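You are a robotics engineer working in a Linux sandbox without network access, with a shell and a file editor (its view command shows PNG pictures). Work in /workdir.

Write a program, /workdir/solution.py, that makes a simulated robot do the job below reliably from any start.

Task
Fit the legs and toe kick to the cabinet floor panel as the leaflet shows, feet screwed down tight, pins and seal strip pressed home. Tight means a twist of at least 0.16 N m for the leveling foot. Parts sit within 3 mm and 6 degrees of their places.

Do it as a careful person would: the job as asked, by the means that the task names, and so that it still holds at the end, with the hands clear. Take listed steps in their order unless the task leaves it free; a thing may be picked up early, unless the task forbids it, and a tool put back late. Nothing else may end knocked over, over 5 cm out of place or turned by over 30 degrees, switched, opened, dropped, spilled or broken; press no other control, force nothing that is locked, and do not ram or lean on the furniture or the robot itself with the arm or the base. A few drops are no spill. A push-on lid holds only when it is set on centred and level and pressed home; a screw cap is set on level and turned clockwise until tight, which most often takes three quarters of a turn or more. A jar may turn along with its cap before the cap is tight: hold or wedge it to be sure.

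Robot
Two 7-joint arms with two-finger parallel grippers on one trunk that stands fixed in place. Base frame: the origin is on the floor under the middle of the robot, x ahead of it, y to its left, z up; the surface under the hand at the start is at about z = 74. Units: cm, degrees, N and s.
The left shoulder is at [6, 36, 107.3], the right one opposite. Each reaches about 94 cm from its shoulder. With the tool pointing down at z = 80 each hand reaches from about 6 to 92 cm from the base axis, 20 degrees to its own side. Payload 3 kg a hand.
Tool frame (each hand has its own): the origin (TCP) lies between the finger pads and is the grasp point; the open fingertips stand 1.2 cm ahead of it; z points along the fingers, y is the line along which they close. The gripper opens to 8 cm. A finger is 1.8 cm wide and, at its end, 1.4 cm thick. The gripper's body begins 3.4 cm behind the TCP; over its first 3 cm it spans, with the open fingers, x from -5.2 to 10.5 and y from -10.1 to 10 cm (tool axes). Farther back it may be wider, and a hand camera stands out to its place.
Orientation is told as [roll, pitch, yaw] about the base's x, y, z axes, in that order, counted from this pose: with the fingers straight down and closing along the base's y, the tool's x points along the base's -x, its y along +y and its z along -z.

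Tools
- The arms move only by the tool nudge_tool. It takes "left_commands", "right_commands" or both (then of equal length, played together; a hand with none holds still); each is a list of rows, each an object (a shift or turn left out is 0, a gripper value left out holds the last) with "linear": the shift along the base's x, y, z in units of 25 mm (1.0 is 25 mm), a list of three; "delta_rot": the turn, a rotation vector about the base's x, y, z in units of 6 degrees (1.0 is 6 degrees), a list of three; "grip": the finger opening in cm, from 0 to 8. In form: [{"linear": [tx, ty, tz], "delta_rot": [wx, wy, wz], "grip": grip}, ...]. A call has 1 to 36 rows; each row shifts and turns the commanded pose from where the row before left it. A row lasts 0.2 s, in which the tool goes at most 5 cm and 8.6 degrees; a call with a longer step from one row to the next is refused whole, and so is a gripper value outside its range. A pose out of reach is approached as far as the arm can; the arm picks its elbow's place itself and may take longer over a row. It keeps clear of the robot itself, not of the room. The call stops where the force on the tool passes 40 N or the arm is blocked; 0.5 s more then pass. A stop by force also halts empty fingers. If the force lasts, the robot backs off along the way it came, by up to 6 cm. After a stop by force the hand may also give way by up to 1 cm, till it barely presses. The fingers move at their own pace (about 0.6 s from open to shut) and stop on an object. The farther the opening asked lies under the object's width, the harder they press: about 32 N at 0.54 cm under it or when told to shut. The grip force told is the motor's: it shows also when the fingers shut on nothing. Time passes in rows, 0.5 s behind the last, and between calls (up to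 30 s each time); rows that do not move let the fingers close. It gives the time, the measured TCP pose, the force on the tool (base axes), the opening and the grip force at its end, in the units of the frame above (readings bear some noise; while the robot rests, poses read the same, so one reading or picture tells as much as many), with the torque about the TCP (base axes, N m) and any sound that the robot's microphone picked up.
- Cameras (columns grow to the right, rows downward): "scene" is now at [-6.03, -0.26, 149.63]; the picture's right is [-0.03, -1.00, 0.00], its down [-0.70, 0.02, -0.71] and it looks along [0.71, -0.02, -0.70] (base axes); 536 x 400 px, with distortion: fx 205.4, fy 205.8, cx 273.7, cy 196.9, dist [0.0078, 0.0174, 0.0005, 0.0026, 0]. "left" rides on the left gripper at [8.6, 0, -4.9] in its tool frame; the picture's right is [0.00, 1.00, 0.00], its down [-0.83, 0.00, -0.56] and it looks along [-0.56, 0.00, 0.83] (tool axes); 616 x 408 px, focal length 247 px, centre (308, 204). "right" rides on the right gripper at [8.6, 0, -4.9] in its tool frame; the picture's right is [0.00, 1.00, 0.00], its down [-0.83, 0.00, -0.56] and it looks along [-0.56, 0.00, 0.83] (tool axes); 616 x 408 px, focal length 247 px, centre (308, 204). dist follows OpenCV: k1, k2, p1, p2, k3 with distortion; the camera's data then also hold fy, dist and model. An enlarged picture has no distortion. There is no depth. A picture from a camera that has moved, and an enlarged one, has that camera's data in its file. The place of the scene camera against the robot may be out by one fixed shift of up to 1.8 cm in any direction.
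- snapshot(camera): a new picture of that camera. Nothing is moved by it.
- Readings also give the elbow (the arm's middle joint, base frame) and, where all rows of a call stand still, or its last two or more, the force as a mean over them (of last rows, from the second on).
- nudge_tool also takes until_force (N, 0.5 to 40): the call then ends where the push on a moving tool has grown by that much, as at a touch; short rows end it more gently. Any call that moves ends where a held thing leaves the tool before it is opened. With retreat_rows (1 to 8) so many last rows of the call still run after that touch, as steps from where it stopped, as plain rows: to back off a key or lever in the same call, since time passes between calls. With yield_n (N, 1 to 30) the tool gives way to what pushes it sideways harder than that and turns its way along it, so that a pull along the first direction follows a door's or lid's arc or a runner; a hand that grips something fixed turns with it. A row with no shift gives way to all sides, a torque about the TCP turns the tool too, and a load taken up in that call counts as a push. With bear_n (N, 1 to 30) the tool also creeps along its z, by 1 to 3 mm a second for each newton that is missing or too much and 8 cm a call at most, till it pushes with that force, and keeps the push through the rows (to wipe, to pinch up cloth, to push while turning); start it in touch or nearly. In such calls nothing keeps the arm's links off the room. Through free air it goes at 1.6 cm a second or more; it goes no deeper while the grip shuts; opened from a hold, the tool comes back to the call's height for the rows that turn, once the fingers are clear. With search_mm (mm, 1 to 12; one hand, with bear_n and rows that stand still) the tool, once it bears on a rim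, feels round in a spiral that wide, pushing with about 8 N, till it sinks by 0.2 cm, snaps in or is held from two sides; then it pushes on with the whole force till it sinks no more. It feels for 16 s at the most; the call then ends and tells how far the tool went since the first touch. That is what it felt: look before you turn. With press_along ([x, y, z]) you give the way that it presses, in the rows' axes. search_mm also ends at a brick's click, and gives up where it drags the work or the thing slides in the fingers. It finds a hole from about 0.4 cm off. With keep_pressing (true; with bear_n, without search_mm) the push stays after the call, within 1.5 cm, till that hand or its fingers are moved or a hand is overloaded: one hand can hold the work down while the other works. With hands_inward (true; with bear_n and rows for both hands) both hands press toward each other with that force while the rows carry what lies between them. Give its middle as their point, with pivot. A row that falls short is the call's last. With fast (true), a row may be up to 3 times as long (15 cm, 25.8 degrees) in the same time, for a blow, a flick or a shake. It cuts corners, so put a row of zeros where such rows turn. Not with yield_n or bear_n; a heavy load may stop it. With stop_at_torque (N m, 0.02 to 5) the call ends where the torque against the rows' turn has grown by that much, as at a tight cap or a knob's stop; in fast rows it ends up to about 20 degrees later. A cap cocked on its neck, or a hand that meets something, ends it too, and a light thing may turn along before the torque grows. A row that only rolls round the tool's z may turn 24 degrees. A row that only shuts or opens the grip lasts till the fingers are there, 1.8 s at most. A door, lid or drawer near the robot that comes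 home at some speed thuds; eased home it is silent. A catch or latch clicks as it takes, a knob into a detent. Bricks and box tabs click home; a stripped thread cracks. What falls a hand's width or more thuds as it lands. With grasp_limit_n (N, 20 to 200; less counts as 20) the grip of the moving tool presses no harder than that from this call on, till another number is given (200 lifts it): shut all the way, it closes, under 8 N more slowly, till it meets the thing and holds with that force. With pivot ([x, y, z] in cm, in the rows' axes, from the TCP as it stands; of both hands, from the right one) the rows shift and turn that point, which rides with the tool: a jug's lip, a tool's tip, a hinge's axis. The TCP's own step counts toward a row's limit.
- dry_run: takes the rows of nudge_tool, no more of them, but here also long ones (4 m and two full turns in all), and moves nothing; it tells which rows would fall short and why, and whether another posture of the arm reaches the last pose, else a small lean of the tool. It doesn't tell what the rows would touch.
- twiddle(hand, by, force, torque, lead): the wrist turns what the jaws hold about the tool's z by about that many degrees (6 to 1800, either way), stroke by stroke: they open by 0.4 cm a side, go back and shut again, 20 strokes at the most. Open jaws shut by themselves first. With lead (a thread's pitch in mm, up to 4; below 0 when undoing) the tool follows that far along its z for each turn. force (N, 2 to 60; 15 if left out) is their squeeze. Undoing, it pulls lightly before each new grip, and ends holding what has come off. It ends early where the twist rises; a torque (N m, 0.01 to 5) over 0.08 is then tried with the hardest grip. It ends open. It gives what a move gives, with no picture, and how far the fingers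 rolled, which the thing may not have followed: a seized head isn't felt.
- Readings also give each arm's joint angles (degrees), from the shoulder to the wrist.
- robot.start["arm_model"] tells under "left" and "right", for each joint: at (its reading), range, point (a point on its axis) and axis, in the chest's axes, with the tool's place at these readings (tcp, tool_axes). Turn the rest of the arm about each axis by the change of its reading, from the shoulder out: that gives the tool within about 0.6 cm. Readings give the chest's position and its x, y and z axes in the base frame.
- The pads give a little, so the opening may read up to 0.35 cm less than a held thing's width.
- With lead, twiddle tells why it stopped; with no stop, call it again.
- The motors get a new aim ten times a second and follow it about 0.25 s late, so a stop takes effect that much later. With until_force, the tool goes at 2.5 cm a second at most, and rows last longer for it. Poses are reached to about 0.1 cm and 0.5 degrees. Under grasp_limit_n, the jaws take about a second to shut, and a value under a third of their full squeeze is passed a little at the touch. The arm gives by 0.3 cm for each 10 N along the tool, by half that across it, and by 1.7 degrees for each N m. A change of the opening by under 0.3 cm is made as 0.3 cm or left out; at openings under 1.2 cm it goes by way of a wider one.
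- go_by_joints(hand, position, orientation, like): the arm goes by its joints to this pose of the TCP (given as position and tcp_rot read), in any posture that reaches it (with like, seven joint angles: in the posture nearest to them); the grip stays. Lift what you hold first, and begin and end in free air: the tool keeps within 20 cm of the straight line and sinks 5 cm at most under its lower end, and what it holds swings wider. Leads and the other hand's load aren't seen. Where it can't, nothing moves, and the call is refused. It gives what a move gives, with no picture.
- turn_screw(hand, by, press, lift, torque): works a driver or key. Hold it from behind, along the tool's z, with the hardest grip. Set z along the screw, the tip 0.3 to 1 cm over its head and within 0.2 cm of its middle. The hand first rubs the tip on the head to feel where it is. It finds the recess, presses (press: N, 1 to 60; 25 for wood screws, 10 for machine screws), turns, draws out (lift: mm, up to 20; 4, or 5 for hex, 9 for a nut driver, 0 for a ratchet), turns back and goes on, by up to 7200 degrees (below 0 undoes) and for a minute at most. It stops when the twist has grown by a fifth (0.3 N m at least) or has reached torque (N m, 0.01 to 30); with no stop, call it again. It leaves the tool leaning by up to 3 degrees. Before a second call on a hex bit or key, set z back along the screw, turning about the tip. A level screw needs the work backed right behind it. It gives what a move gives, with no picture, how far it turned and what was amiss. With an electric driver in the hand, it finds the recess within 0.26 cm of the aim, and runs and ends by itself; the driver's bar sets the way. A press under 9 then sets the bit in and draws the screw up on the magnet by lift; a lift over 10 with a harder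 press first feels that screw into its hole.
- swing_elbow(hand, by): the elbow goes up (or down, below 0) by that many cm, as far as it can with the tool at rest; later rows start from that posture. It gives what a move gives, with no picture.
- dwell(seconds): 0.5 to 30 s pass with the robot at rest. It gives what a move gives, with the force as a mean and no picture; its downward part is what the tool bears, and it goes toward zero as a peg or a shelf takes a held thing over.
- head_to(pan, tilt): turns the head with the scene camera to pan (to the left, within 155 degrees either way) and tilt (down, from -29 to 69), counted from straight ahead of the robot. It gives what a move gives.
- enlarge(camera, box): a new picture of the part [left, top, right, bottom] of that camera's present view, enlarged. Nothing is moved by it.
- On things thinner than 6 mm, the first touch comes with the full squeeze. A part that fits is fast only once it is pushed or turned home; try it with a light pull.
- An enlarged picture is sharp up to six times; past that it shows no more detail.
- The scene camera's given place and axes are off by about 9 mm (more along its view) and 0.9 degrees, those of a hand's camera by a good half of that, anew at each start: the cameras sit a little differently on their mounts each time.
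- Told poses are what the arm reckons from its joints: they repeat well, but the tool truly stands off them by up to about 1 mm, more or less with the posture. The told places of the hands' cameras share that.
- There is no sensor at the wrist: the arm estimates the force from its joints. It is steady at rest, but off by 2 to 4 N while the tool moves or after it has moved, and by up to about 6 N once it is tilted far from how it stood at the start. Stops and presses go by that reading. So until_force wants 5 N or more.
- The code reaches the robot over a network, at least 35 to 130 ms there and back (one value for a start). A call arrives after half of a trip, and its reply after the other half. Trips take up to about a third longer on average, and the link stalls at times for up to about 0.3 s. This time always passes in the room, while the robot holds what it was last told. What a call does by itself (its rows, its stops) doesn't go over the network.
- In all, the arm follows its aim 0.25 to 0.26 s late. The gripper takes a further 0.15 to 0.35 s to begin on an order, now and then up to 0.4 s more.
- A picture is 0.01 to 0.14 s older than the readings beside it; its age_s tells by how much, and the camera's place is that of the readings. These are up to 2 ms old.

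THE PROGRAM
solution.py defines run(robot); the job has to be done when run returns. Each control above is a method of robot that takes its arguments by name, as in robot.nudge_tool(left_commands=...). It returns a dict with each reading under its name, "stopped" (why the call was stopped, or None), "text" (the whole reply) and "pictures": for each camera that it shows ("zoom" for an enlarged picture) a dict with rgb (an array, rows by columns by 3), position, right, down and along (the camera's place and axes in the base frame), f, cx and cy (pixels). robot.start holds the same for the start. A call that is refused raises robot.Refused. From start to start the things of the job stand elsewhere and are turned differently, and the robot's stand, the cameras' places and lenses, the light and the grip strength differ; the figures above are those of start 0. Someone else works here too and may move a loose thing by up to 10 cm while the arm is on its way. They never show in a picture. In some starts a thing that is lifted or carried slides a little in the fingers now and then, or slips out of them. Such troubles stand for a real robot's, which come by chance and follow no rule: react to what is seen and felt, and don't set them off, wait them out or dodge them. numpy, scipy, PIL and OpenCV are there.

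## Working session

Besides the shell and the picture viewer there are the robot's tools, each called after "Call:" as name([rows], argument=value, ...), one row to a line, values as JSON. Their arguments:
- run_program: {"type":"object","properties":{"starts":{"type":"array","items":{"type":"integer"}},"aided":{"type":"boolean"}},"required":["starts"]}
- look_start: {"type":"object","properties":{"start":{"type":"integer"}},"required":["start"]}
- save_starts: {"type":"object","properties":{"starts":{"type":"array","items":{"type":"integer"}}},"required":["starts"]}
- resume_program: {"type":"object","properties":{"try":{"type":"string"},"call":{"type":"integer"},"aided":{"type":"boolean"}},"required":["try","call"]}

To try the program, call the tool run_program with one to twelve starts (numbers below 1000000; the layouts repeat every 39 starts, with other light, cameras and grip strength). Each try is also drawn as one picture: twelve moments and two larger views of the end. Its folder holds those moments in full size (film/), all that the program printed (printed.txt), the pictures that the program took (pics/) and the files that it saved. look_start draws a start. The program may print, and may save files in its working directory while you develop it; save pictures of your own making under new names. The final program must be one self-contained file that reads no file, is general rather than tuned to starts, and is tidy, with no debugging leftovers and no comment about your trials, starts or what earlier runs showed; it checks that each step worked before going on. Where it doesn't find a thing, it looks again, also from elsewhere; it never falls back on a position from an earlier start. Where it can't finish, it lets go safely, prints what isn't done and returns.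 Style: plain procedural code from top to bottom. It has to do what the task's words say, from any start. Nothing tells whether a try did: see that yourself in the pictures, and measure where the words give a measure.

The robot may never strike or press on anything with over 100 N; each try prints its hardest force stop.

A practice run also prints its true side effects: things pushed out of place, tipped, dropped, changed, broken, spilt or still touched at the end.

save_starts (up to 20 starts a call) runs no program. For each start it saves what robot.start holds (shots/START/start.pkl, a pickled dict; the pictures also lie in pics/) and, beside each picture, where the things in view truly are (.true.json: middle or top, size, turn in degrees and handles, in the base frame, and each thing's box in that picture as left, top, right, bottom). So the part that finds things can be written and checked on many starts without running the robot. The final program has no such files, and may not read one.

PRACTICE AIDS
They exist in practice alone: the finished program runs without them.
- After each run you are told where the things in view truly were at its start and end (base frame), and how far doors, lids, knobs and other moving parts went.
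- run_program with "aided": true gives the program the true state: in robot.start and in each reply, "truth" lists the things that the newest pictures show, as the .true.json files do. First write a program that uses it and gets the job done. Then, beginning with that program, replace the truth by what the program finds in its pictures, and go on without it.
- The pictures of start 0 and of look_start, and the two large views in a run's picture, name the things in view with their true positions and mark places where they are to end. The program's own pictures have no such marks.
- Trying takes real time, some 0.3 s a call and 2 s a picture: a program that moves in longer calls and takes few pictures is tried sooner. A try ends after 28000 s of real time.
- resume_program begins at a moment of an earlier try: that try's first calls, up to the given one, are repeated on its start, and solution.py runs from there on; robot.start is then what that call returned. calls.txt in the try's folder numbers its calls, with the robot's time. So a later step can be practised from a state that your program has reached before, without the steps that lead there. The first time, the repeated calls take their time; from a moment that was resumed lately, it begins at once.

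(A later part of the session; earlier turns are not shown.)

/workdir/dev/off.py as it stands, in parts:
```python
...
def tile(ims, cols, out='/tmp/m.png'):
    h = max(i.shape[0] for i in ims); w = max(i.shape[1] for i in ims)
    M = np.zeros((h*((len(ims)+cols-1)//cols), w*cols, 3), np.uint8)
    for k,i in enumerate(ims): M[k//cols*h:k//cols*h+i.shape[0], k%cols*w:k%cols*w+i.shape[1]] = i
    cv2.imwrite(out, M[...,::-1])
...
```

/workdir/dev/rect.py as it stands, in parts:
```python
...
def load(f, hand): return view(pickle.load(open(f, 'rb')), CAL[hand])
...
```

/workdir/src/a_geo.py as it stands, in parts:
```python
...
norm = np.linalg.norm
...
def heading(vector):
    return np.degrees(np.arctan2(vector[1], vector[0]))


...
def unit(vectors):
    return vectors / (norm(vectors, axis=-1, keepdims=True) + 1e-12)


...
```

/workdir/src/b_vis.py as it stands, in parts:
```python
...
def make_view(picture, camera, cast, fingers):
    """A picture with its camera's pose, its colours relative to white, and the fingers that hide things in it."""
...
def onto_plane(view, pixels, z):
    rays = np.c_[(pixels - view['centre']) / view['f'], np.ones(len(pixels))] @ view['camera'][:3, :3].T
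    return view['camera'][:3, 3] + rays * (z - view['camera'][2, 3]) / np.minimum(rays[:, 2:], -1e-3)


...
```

```bash
cd /workdir; for s in 1 2 3 4 5 6; do echo == $s; grep -E "calibration|offset|touched|panel first" runs/010_start$s/log.txt; done; grep -E "step|dry|panel view|short" runs/010_start1/log.txt | cut -c1-900; grep -A3 "\] touch$" runs/010_start1/log.txt;  grep "panel view" runs/010_start4/log.txt | head -8; grep -h "{'" runs/010_start*/log.txt | grep -v until_force | grep -v seconds | cut -c1-330 | head
```

```text
== 1
[3 6] panel first 0.742
[15 26] calibration left [ 0.259 -0.199  0.892  0.436 -0.277 -0.15  76.446  0.239 75.805 -0.268] [0.014 0.049 0.014 0.055 0.036 0.032 0.049]
[15 26] offset [ 0.     0.    -0.005] panel [76.45  0.24 75.8 ] yaw -0.3 lean 0.0 [([76.4, 0.2, 74.9], -90.0)]
[20 41] touched left 0.061 [0.1 1.  1.7]
[38 69] panel first 0.743
[50 89] calibration right [ 0.1   -0.326  0.765  0.158  0.408  0.491 76.579  0.255 75.659 -0.418] [0.06  0.036 0.024 0.056 0.032 0.032 0.062]
[50 89] offset [-0.134 -0.016  0.141] panel [76.45  0.24 75.8 ] yaw -0.3 lean 0.0 [([76.4, 0.2, 74.9], -90.0)]
[58 106] touched right 0.068 [ 0.3  1.  -1. ]
== 2
[3 5] panel first 0.765
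[15 25] calibration left [ 0.213  0.464  0.003 -0.008 -0.448  0.052 70.174  1.142 75.826  4.7  ] [0.09  0.015 0.034 0.038 0.017 0.031 0.012]
[15 25] offset [ 0.     0.    -0.026] panel [70.17  1.14 75.8 ] yaw 4.7 lean 0.0 [([70.1, 1.2, 74.9], -85.0)]
[23 42] touched left 0.017 [-0.9  0.7  0.5]
[41 69] panel first 0.72
[53 88] calibration right [-0.559  0.076 -0.379 -0.079 -0.05  -0.044 70.004  1.167 75.672  5.196] [0.106 0.036 0.024 0.036 0.033 0.039 0.02 ]
[53 88] offset [ 0.171 -0.025  0.128] panel [70.17  1.14 75.8 ] yaw 4.7 lean 0.0 [([70.1, 1.2, 74.9], -85.0)]
[61 105] touched right 0.014 [-0.1  0.8  1.1]
== 3
[3 7] panel first 0.706
[15 28] calibration left [ 0.108  0.251 -0.347 -0.408  0.297 -0.097 71.251 -0.647 75.742  0.568] [0.045 0.202 0.034 0.073 0.028 0.034 0.052]
[15 28] offset [0.    0.    0.058] panel [71.25 -0.65 75.8 ] yaw 0.6 lean 0.0 [([71.2, -0.7, 74.9], -90.0)]
[23 45] touched left 0.072 [-0.3 -1.6  0. ]
[41 75] panel first 0.722
[53 95] calibration right [-0.125 -0.377  0.243 -0.15  -0.519  0.303 71.35  -0.658 75.715  0.087] [0.028 0.051 0.022 0.071 0.027 0.024 0.042]
[53 95] offset [-0.099  0.011  0.085] panel [71.25 -0.65 75.8 ] yaw 0.6 lean 0.0 [([71.2, -0.7, 74.9], -90.0)]
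[61 112] touched right 0.038 [ 0.1  0.3 -1. ]
== 4
[3 6] panel first 0.654
[15 28] calibration left [ 0.38  -0.638  0.746  0.038 -0.966  0.049 72.826  0.702 75.733  1.051] [0.394 0.478 0.073 0.115 0.039 0.064 0.032]
[17 34] panel first 0.571
[29 54] calibration left [ 0.079 -0.64   0.9    0.168 -0.247 -0.556 71.911  0.679 75.646  1.828] [0.036 0.034 0.351 0.094 0.049 0.024 0.401]
[31 60] panel first 0.741
[43 80] calibration left [ 0.176 -0.577  0.708  0.04  -0.483 -0.289 72.85   0.667 75.882  1.504] [0.03  0.025 0.028 0.087 0.01  0.025 0.044]
[43 80] offset [ 0.     0.    -0.082] panel [72.85  0.67 75.8 ] yaw 1.5 lean 0.0 [([72.8, 0.5, 74.9], -89.0)]
[48 96] touched left -0.034 [-1.2  0.  -0.1]
[66 124] panel first 0.754
[78 145] calibration right [-0.222 -0.141 -0.074  0.765 -0.103 -0.103 72.888  0.5   75.666  1.165] [0.02  0.049 0.035 0.04  0.03  0.053 0.024]
[78 145] offset [-0.038  0.167  0.134] panel [72.85  0.67 75.8 ] yaw 1.5 lean 0.0 [([72.8, 0.5, 74.9], -89.0)]
[86 162] touched right 0.024 [-1.9 -0.5  0.4]
== 5
[3 6] panel first 0.723
[15 27] calibration left [ 0.415 -0.127 -0.128  0.151  0.155 -1.065 71.536 -0.774 75.927 -0.839] [0.027 0.045 0.019 0.037 0.02  0.027 0.038]
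[15 27] offset [ 0.     0.    -0.127] panel [71.54 -0.77 75.8 ] yaw -0.8 lean 0.0 [([71.5, -0.8, 74.9], -91.0)]
[23 44] touched left -0.113 [-0.3  1.   0.6]
[41 72] panel first 0.718
[53 92] calibration right [ 0.073 -0.144 -0.068  0.365  0.136  0.385 71.681 -0.75  75.779 -1.206] [0.024 0.029 0.021 0.07  0.021 0.022 0.049]
[53 92] offset [-0.144 -0.023  0.021] panel [71.54 -0.77 75.8 ] yaw -0.8 lean 0.0 [([71.5, -0.8, 74.9], -91.0)]
[61 109] touched right -0.034 [ 0.8 -0.1  0.9]
== 6
[3 6] panel first 0.713
[15 26] calibration left [ 0.165  0.013  0.61  -0.24  -0.323 -0.648 72.749  1.21  75.804  4.132] [0.026 0.042 0.011 0.051 0.018 0.016 0.038]
[15 26] offset [ 0.     0.    -0.004] panel [72.75  1.21 75.8 ] yaw 4.1 lean 0.0 [([72.7, 1.3, 74.9], -86.0)]
[23 43] touched left 0.055 [ 1.  -1.9  1.4]
[41 70] panel first 0.725
[53 90] calibration right [ 0.52  -0.111 -0.245 -0.323 -0.246  0.433 72.734  1.359 75.792  3.896] [0.03  0.024 0.02  0.038 0.024 0.017 0.031]
[53 90] offset [ 0.015 -0.149  0.008] panel [72.75  1.21 75.8 ] yaw 4.1 lean 0.0 [([72.7, 1.3, 74.9], -86.0)]
[61 107] touched right -0.057 [0.5 0.2 1.8]
[5 10] panel view 45 0 0.71 [28.2 40.5  5.2 76.9 -3.9 62.7 79.1]
[7 13] panel view 0 -18 0.71 [ 26.9  22.3   5.2 116.6 -24.4  27.9  51.9]
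[9 17] panel view -70 0 0.7 [  5.4  36.7  21.5  87.8 -14.9  58.3 -39.2]
[11 20] panel view -95 30 0.69 [ 28.6  55.9  14.   50.8 -36.1  92.3 -52. ]
[13 24] panel view -160 28 0.69 [ 11.2  36.   24.4  92.3 -52.1  46.6 -96.6]
[15 26] panel view -160 0 0.78 [   7.2   59.7   32.1   50.6  -27.8   76.  -127.7]
[22 42] step 0.03 [ 0.01 -0.04  0.03]
[23 43] step 0.03 [ 0.08 -0.02 -0.01]
[24 44] step -0.03 [0.01 0.   0.01]
[25 45] step 0.06 [ 0.03  0.11 -0.01]
[26 46] step -0.1 [-0.12 -0.11  0.04]
[27 46] {'stopped': None, 'text': 'left hand would fall short: row 2, 3 (row 2: the arm is stretched; short by 21.2 cm and 0.0 degrees; no clear posture reaches the last pose from here)', 'left hand would fall short': 'row 2, 3 (row 2: the arm is stretched; short by 21.2 cm and 0.0 degrees; no clear posture reaches the last pose from here)', 'pictures': {}}
[40 73] panel view 45 0 0.7 [28.  40.7  5.6 76.9 -4.4 62.4 79.3]
[42 76] panel view 0 -18 0.7 [ 26.8  22.9   5.8 116.  -24.7  28.2  52.4]
[44 80] panel view -70 0 0.7 [  5.4  37.3  22.   87.3 -15.5  57.9 -38.7]
[46 83] panel view -95 30 0.69 [ 28.   53.6  14.8  55.1 -36.5  91.2 -50.7]
[48 87] panel view -160 28 0.69 [ 11.1  36.8  25.1  91.2 -52.2  47.7 -96.3]
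[50 89] panel view -160 0 0.78 [   7.    59.5   32.8   51.6  -28.7   74.8 -127.2]
[18 37] touch
[19 40]     . l 13 {'until_force': 6} [70.49  2.26 77.06] [  0.1   0.1 -89.9] F [0.1 1.2 1.8] g 0.0 25.9 {'stopped': "stopped in row 10 (left hand): the force on the tool changed by as much as was asked; the commanded pose now lies on the row's line, as far along as the tool got", "left joints allow a turn about the tool's z of": [170.0, -200.0], 'stopped in row 10 (left hand)': "the force on the tool changed by as much as was asked; the commanded pose now lies on the row's line, as far along as the tool got"}
[20 41]     . r 0 {'seconds': 0.5} [ 48.   -37.98 102.98] [ 0.1 -0.1 -0.3] F [2.  1.7 0.3] g 8.0 0.1 
[20 41] touched left 0.061 [0.1 1.  1.7]
--
[56 102] touch
[57 105]     . r 12 {'until_force': 6} [70.51 -1.75 77.07] [ 0.  -0.3 89.7] F [ 0.4  1.1 -0.9] g 0.0 25.8 {'stopped': "stopped in row 10 (right hand): the force on the tool changed by as much as was asked; the commanded pose now lies on the row's line, as far along as the tool got", "right joints allow a turn about the tool's z of": [200.0, -170.0], 'stopped in row 10 (right hand)': "the force on the tool changed by as much as was asked; the commanded pose now lies on the row's line, as far along as the tool got"}
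[58 106]     . r 0 {'seconds': 0.5} [70.52 -1.74 77.07] [-0.1 -0.4 89.7] F [ 0.3  1.  -1. ] g 0.0 24.9 
[58 106] touched right 0.068 [ 0.3  1.  -1. ]
[5 11] panel view 45 0 0.62 [24.8 35.2  9.8 87.8 -6.5 57.7 81.3]
[7 14] panel view 0 -18 0.71 [ 24.5  18.3   8.7 124.5 -30.4  24.7  58.7]
[9 18] panel view -70 0 0.7 [  2.   29.1  24.5 101.5 -14.8  52.4 -37.2]
[11 21] panel view -95 30 0.68 [ 28.2  55.8  16.3  53.  -37.7  92.3 -50. ]
[13 25] panel view -160 28 0.69 [  8.1  30.7  27.4 101.3 -53.6  44.4 -92.5]
[15 28] panel view -160 0 0.77 [   4.4   55.    34.1   60.3  -28.8   72.4 -124.9]
[19 38] panel view 45 0 0.58 [25.9 33.   9.5 91.2 -6.2 56.2 82.2]
[21 41] panel view 0 -18 0.71 [ 24.9  16.9   8.9 125.1 -29.1  25.7  57.9]
[27 46] {'stopped': None, 'text': 'left hand would fall short: row 2, 3 (row 2: the arm is stretched; short by 21.2 cm and 0.0 degrees; no clear posture reaches the last pose from here)', 'left hand would fall short': 'row 2, 3 (row 2: the arm is stretched; short by 21.2 cm and 0.0 degrees; no clear posture reaches the last pose
[30 46] {'stopped': None, 'text': 'left hand would fall short: row 2, 3 (row 2: the arm is stretched; short by 14.4 cm and 0.0 degrees; no clear posture reaches the last pose from here)', 'left hand would fall short': 'row 2, 3 (row 2: the arm is stretched; short by 14.4 cm and 0.0 degrees; no clear posture reaches the last pose
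[30 52] {'stopped': None, 'text': 'left hand would fall short: row 2, 3 (row 2: the arm is stretched; short by 16.3 cm and 0.0 degrees; no clear posture reaches the last pose from here)', 'left hand would fall short': 'row 2, 3 (row 2: the arm is stretched; short by 16.3 cm and 0.0 degrees; no clear posture reaches the last pose
[55 101] {'stopped': None, 'text': 'left hand would fall short: row 2, 3 (row 2: the arm is stretched; short by 17.3 cm and 0.0 degrees; no clear posture reaches the last pose from here)', 'left hand would fall short': 'row 2, 3 (row 2: the arm is stretched; short by 17.3 cm and 0.0 degrees; no clear posture reaches the last pos
[30 49] {'stopped': None, 'text': 'left hand would fall short: row 2, 3 (row 2: the arm is stretched; short by 16.8 cm and 0.0 degrees; no clear posture reaches the last pose from here)', 'left hand would fall short': 'row 2, 3 (row 2: the arm is stretched; short by 16.8 cm and 0.0 degrees; no clear posture reaches the last pose
[30 47] {'stopped': None, 'text': 'left hand would fall short: row 2, 3 (row 2: the arm is stretched; short by 17.1 cm and 0.0 degrees; no clear posture reaches the last pose from here)', 'left hand would fall short': 'row 2, 3 (row 2: the arm is stretched; short by 17.1 cm and 0.0 degrees; no clear posture reaches the last pose
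```

```bash
cd /workdir/dev && cat >> off.py <<'E'
def loadv(run, n):
    d=pickle.load(open('/workdir/runs/%s/v%03d.pkl'%(run,n),'rb')); p=dict(d['picture']); p['rgb']=cv2.imdecode(p['rgb'],1)
    v=make_view(p,d['camera'],d['cast'],d['fingers']); v.update(raw=p['rgb'],tool=d['tool'],told=d['told'],truth=d['truth'],things=d['things']); return v
def nviews(run): return len(glob.glob('/workdir/runs/%s/v*.pkl'%run))
E
python3 - <<'E'
from off import *
ims=[]
for s in (1,2,4):
    r='010_start%d'%s; n=nviews(r)
    for k in (n-15,n-14,n-13,n-12): ims.append(cv2.resize(loadv(r,k)['raw'],None,fx=.75,fy=.75))
for s in (1,):
    r='010_start%d'%s; n=nviews(r)
    for k in (n-3,n-2,n-1,n): ims.append(cv2.resize(loadv(r,k)['raw'],None,fx=.75,fy=.75))
tile(ims,4)
E
grep -B5 "\] touch$" ../runs/010_start[23]/log.txt | cut -c1-150
```

```text
../runs/010_start2/log.txt-[17 31]     view 8 left 247.0
../runs/010_start2/log.txt-[18 36]     . l 19  [64.12  3.16 77.63] [  0.2   0.2 -89.8] F [ 0.1 -0.2  0.7] g 0.0 28.2 {"left joints allow a turn about 
../runs/010_start2/log.txt-[19 37]     . l 1  [64.22  3.19 77.61] [  0.2   0.2 -89.8] F [0.1 0.  0.7] g 0.0 28.2 {"left joints allow a turn about the 
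../runs/010_start2/log.txt-[20 37]     . l 1  [64.19  3.1  77.6 ] [ -0.4  -0.3 -90.3] F [ 0.1 -0.1  0.6] g 0.0 27.7 {"left joints allow a turn about t
../runs/010_start2/log.txt-[21 38]     . l 1  [64.13  3.14 77.64] [  0.2   0.2 -89.8] F [-0.5  0.5  0.4] g 0.0 28.7 {"left joints allow a turn about t
../runs/010_start2/log.txt:[21 38] touch
--
../runs/010_start2/log.txt-[55 94]     view 20 right 247.0
../runs/010_start2/log.txt-[56 99]     . r 19  [64.13 -0.88 77.61] [ 0.1 -0.1 89.9] F [0.6 0.6 1.1] g 0.0 30.4 {"right joints allow a turn about the t
../runs/010_start2/log.txt-[57 100]     . r 1  [64.12 -0.88 77.6 ] [ 0.1 -0.1 89.9] F [0.8 0.5 1.3] g 0.0 30.4 {"right joints allow a turn about the t
../runs/010_start2/log.txt-[58 100]     . r 1  [64.23 -0.89 77.6 ] [-0.4  0.  90.5] F [0.1 0.2 1.8] g 0.0 30.3 {"right joints allow a turn about the t
../runs/010_start2/log.txt-[59 101]     . r 1  [64.15 -0.77 77.63] [ 0.1 -0.1 89.9] F [-0.3  0.9  1. ] g 0.0 30.4 {"right joints allow a turn about th
../runs/010_start2/log.txt:[59 101] touch
--
../runs/010_start3/log.txt-[17 34]     view 8 left 247.0
../runs/010_start3/log.txt-[18 39]     . l 19  [65.36  1.44 77.55] [ -0.2  -0.3 -89.9] F [-1.  -0.2 -1.6] g 0.0 29.3 {"left joints allow a turn about 
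../runs/010_start3/log.txt-[19 40]     . l 1  [65.17  1.32 77.61] [ -0.2   0.2 -89.9] F [-0.6 -1.7  0.3] g 0.0 29.2 {"left joints allow a turn about t
../runs/010_start3/log.txt-[20 40]     . l 1  [65.28  1.35 77.59] [  0.3  -0.3 -89.9] F [ 0.8 -1.7  1.4] g 0.0 29.7 {"left joints allow a turn about t
../runs/010_start3/log.txt-[21 41]     . l 1  [65.29  1.34 77.62] [ -0.2   0.2 -90.4] F [-1.6 -2.   1. ] g 0.0 29.5 {"left joints allow a turn about t
../runs/010_start3/log.txt:[21 41] touch
--
../runs/010_start3/log.txt-[55 101]     view 20 right 247.0
../runs/010_start3/log.txt-[56 106]     . r 19  [65.25 -2.59 77.62] [-0.1  0.  90.1] F [-2.4  1.4 -0.6] g 0.0 29.3 {"right joints allow a turn about t
../runs/010_start3/log.txt-[57 107]     . r 1  [65.26 -2.61 77.59] [-0.1  0.  90.1] F [-2.4  1.5 -0.7] g 0.0 29.0 {"right joints allow a turn about th
../runs/010_start3/log.txt-[58 107]     . r 1  [65.22 -2.72 77.57] [-0.1  0.  90.1] F [-1.8  1.7 -1.3] g 0.0 29.2 {"right joints allow a turn about th
../runs/010_start3/log.txt-[59 108]     . r 1  [65.25 -2.63 77.59] [ 0.3  0.  89.7] F [-1.2  1.1 -1.4] g 0.0 29.9 {"right joints allow a turn about th
../runs/010_start3/log.txt:[59 108] touch
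```

View /tmp/m.png

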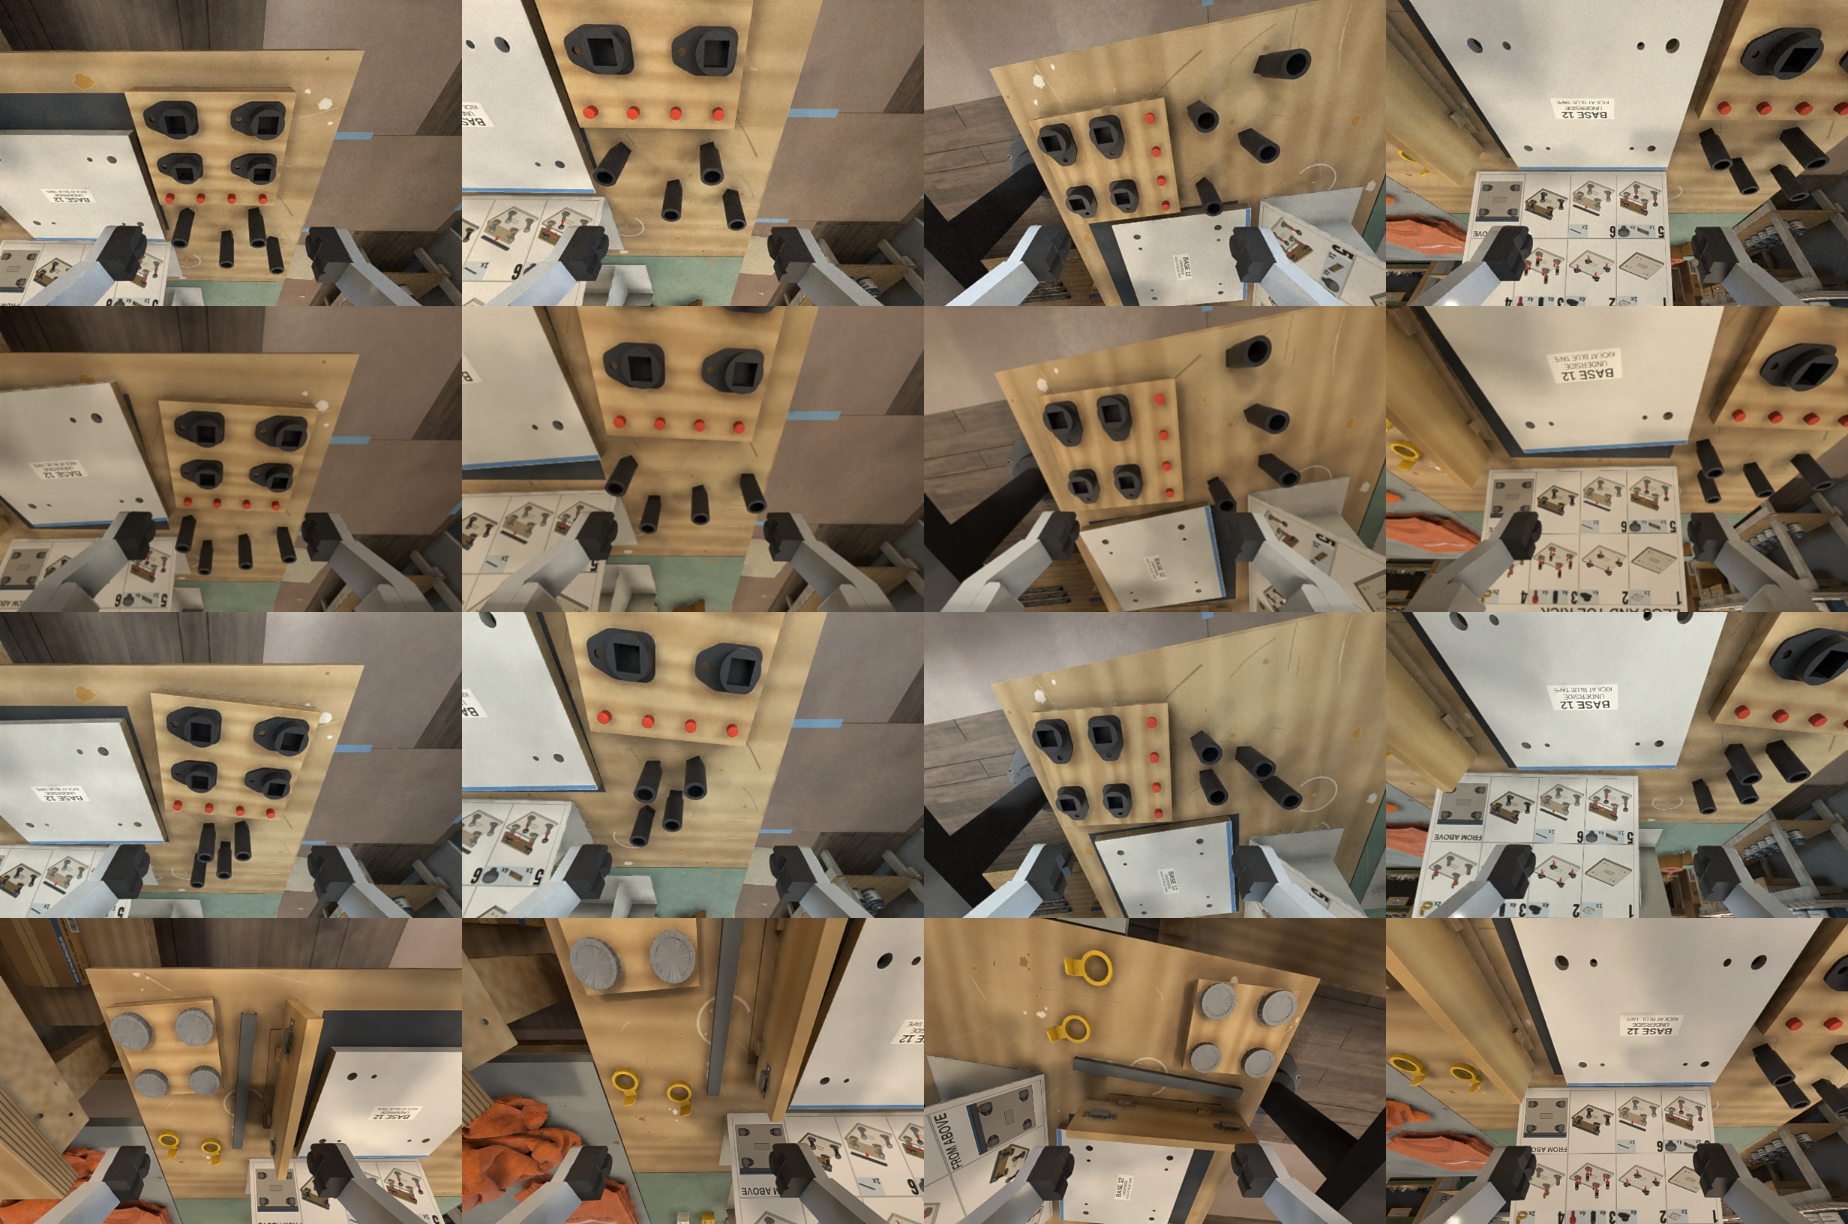

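```bash
cd /workdir/dev && python3 - <<'E'
from off import *
r='010_start4'; n=nviews(r)
ims=[]
for k in (n-12,n,n-13,n-1):
    v=loadv(r,k); im=cv2.resize(v['raw'],None,fx=1.4,fy=1.4,interpolation=cv2.INTER_CUBIC)
    for x in range(0,616,50): cv2.line(im,(int(x*1.4),0),(int(x*1.4),8),(255,0,255)); cv2.putText(im,str(x),(int(x*1.4),20),0,.4,(255,0,255))
    for y in range(0,408,50): cv2.line(im,(0,int(y*1.4)),(8,int(y*1.4)),(255,0,255)); cv2.putText(im,str(y),(10,int(y*1.4)),0,.4,(255,0,255))
    ims.append(im)
tile(ims,2); print(n)
E
```

```text
38
```

View /tmp/m.png

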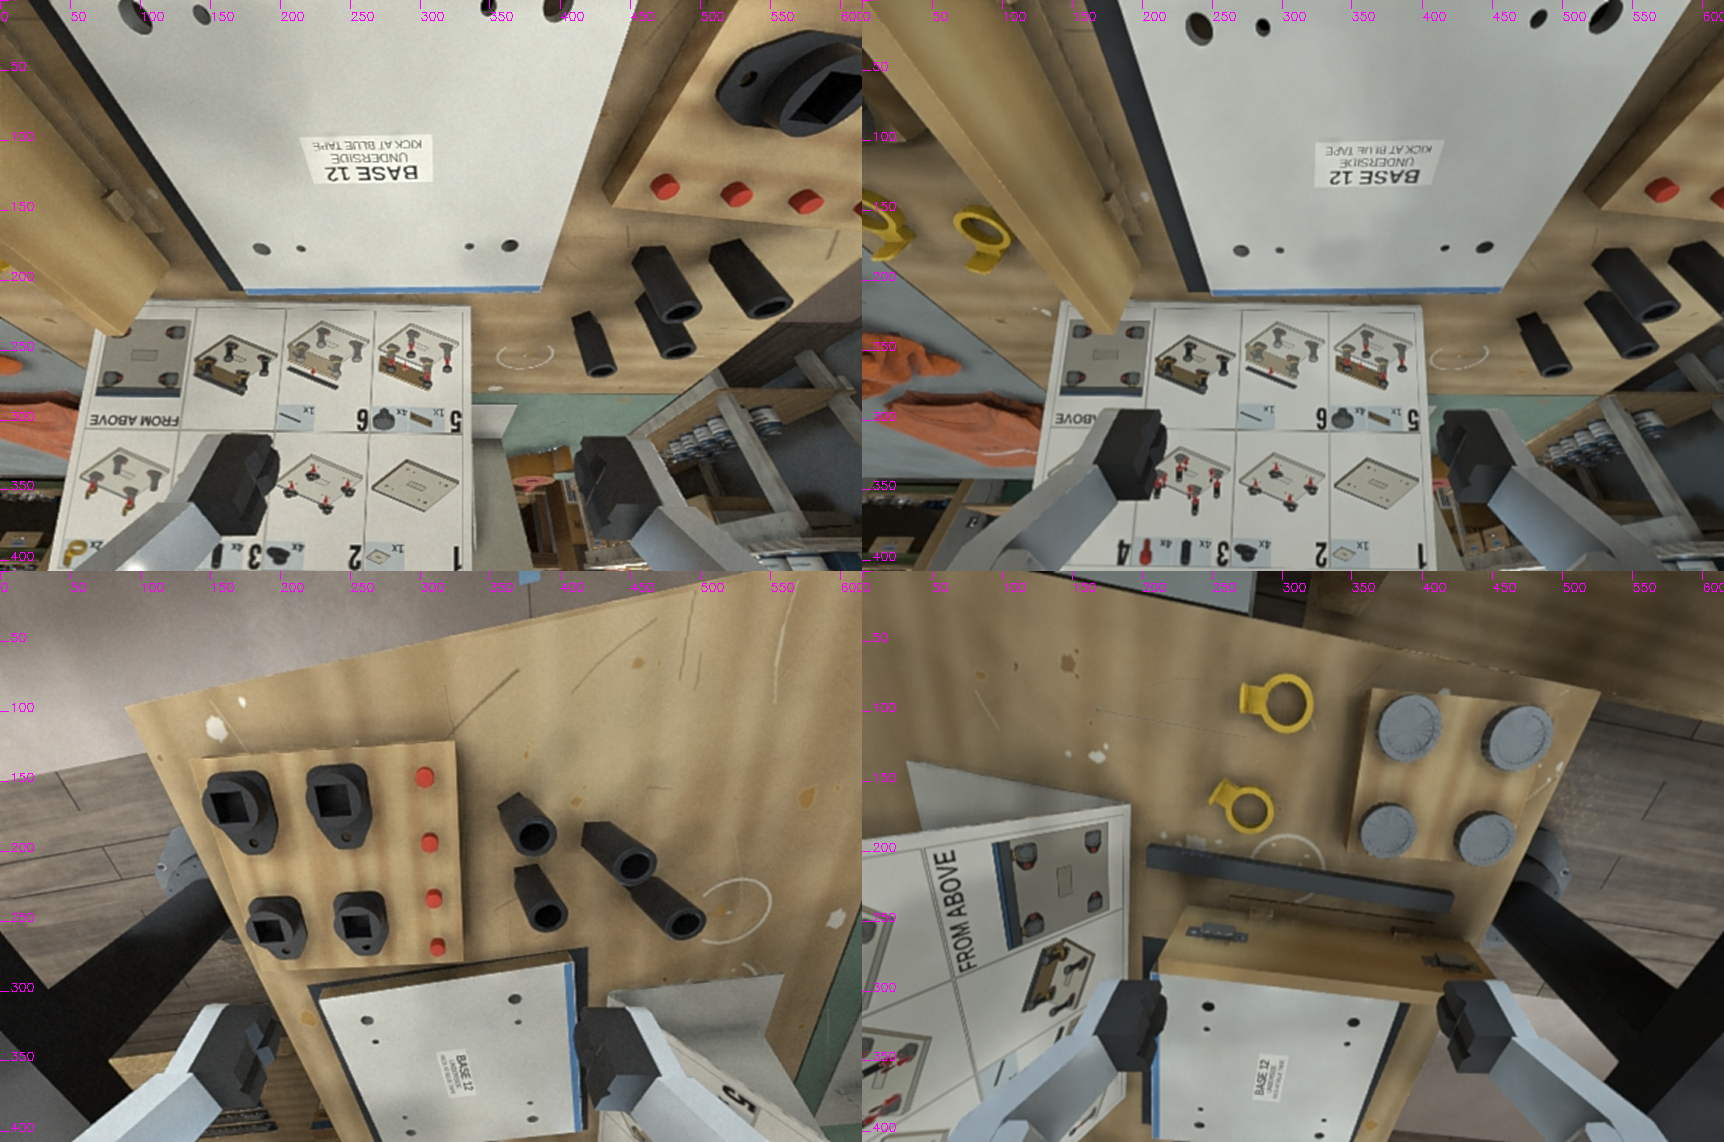

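```bash
cd /workdir/dev && python3 - <<'E'
from off import *
r='010_start4'; n=nviews(r)
A,B,C,D=[loadv(r,k) for k in (n-12,n,n-13,n-1)]
f=lambda v,u,w,z=74: onto_plane(v,np.array([[u,w]],float),z)[0]
print(f(A,335,220),f(B,399,218),f(C,434,300),'|',f(B,142,215),f(D,191,167),'| back',f(C,559,289),f(D,32,136))
p0=f(B,399,218); p1=f(B,142,215); e=unit(p0-p1); print(norm(p0-p1),heading(e))
for v,u,w,p in ((A,341,408,p0),(B,410,408,p0),(B,115,408,p1),(A,34,408,p1),(D,0,203,p1),(C,616,380,p0)):
    c=v['camera'][:3,3]; d=np.r_[(np.array([u,w])-v['centre'])/247,1]@v['camera'][:3,:3].T
    t=((p-c)@e)/(d@e); q=c+t*d-p; print(q, np.degrees(np.arctan2(np.hypot(*q[:2]),q[2])))
E
```

```text
[91.645  9.531 74.   ] [91.054  9.576 74.   ] [91.004  9.561 74.   ] | [ 90.348 -33.042  74.   ] [ 89.913 -32.199  74.   ] | back [110.173   8.639  74.   ] [109.084 -32.863  74.   ]
42.62387872354349 89.0506303135326
[ 8.555 -0.142 23.773] 19.79392915123753
[14.185 -0.235 23.907] 30.685955164957996
[14.189 -0.235 24.208] 30.378619096886524
[13.649 -0.226 24.035] 29.59521209175608
[ 5.211 -0.086 16.128] 17.908350912300495
[13.255 -0.22  13.336] 44.82975391397469
```

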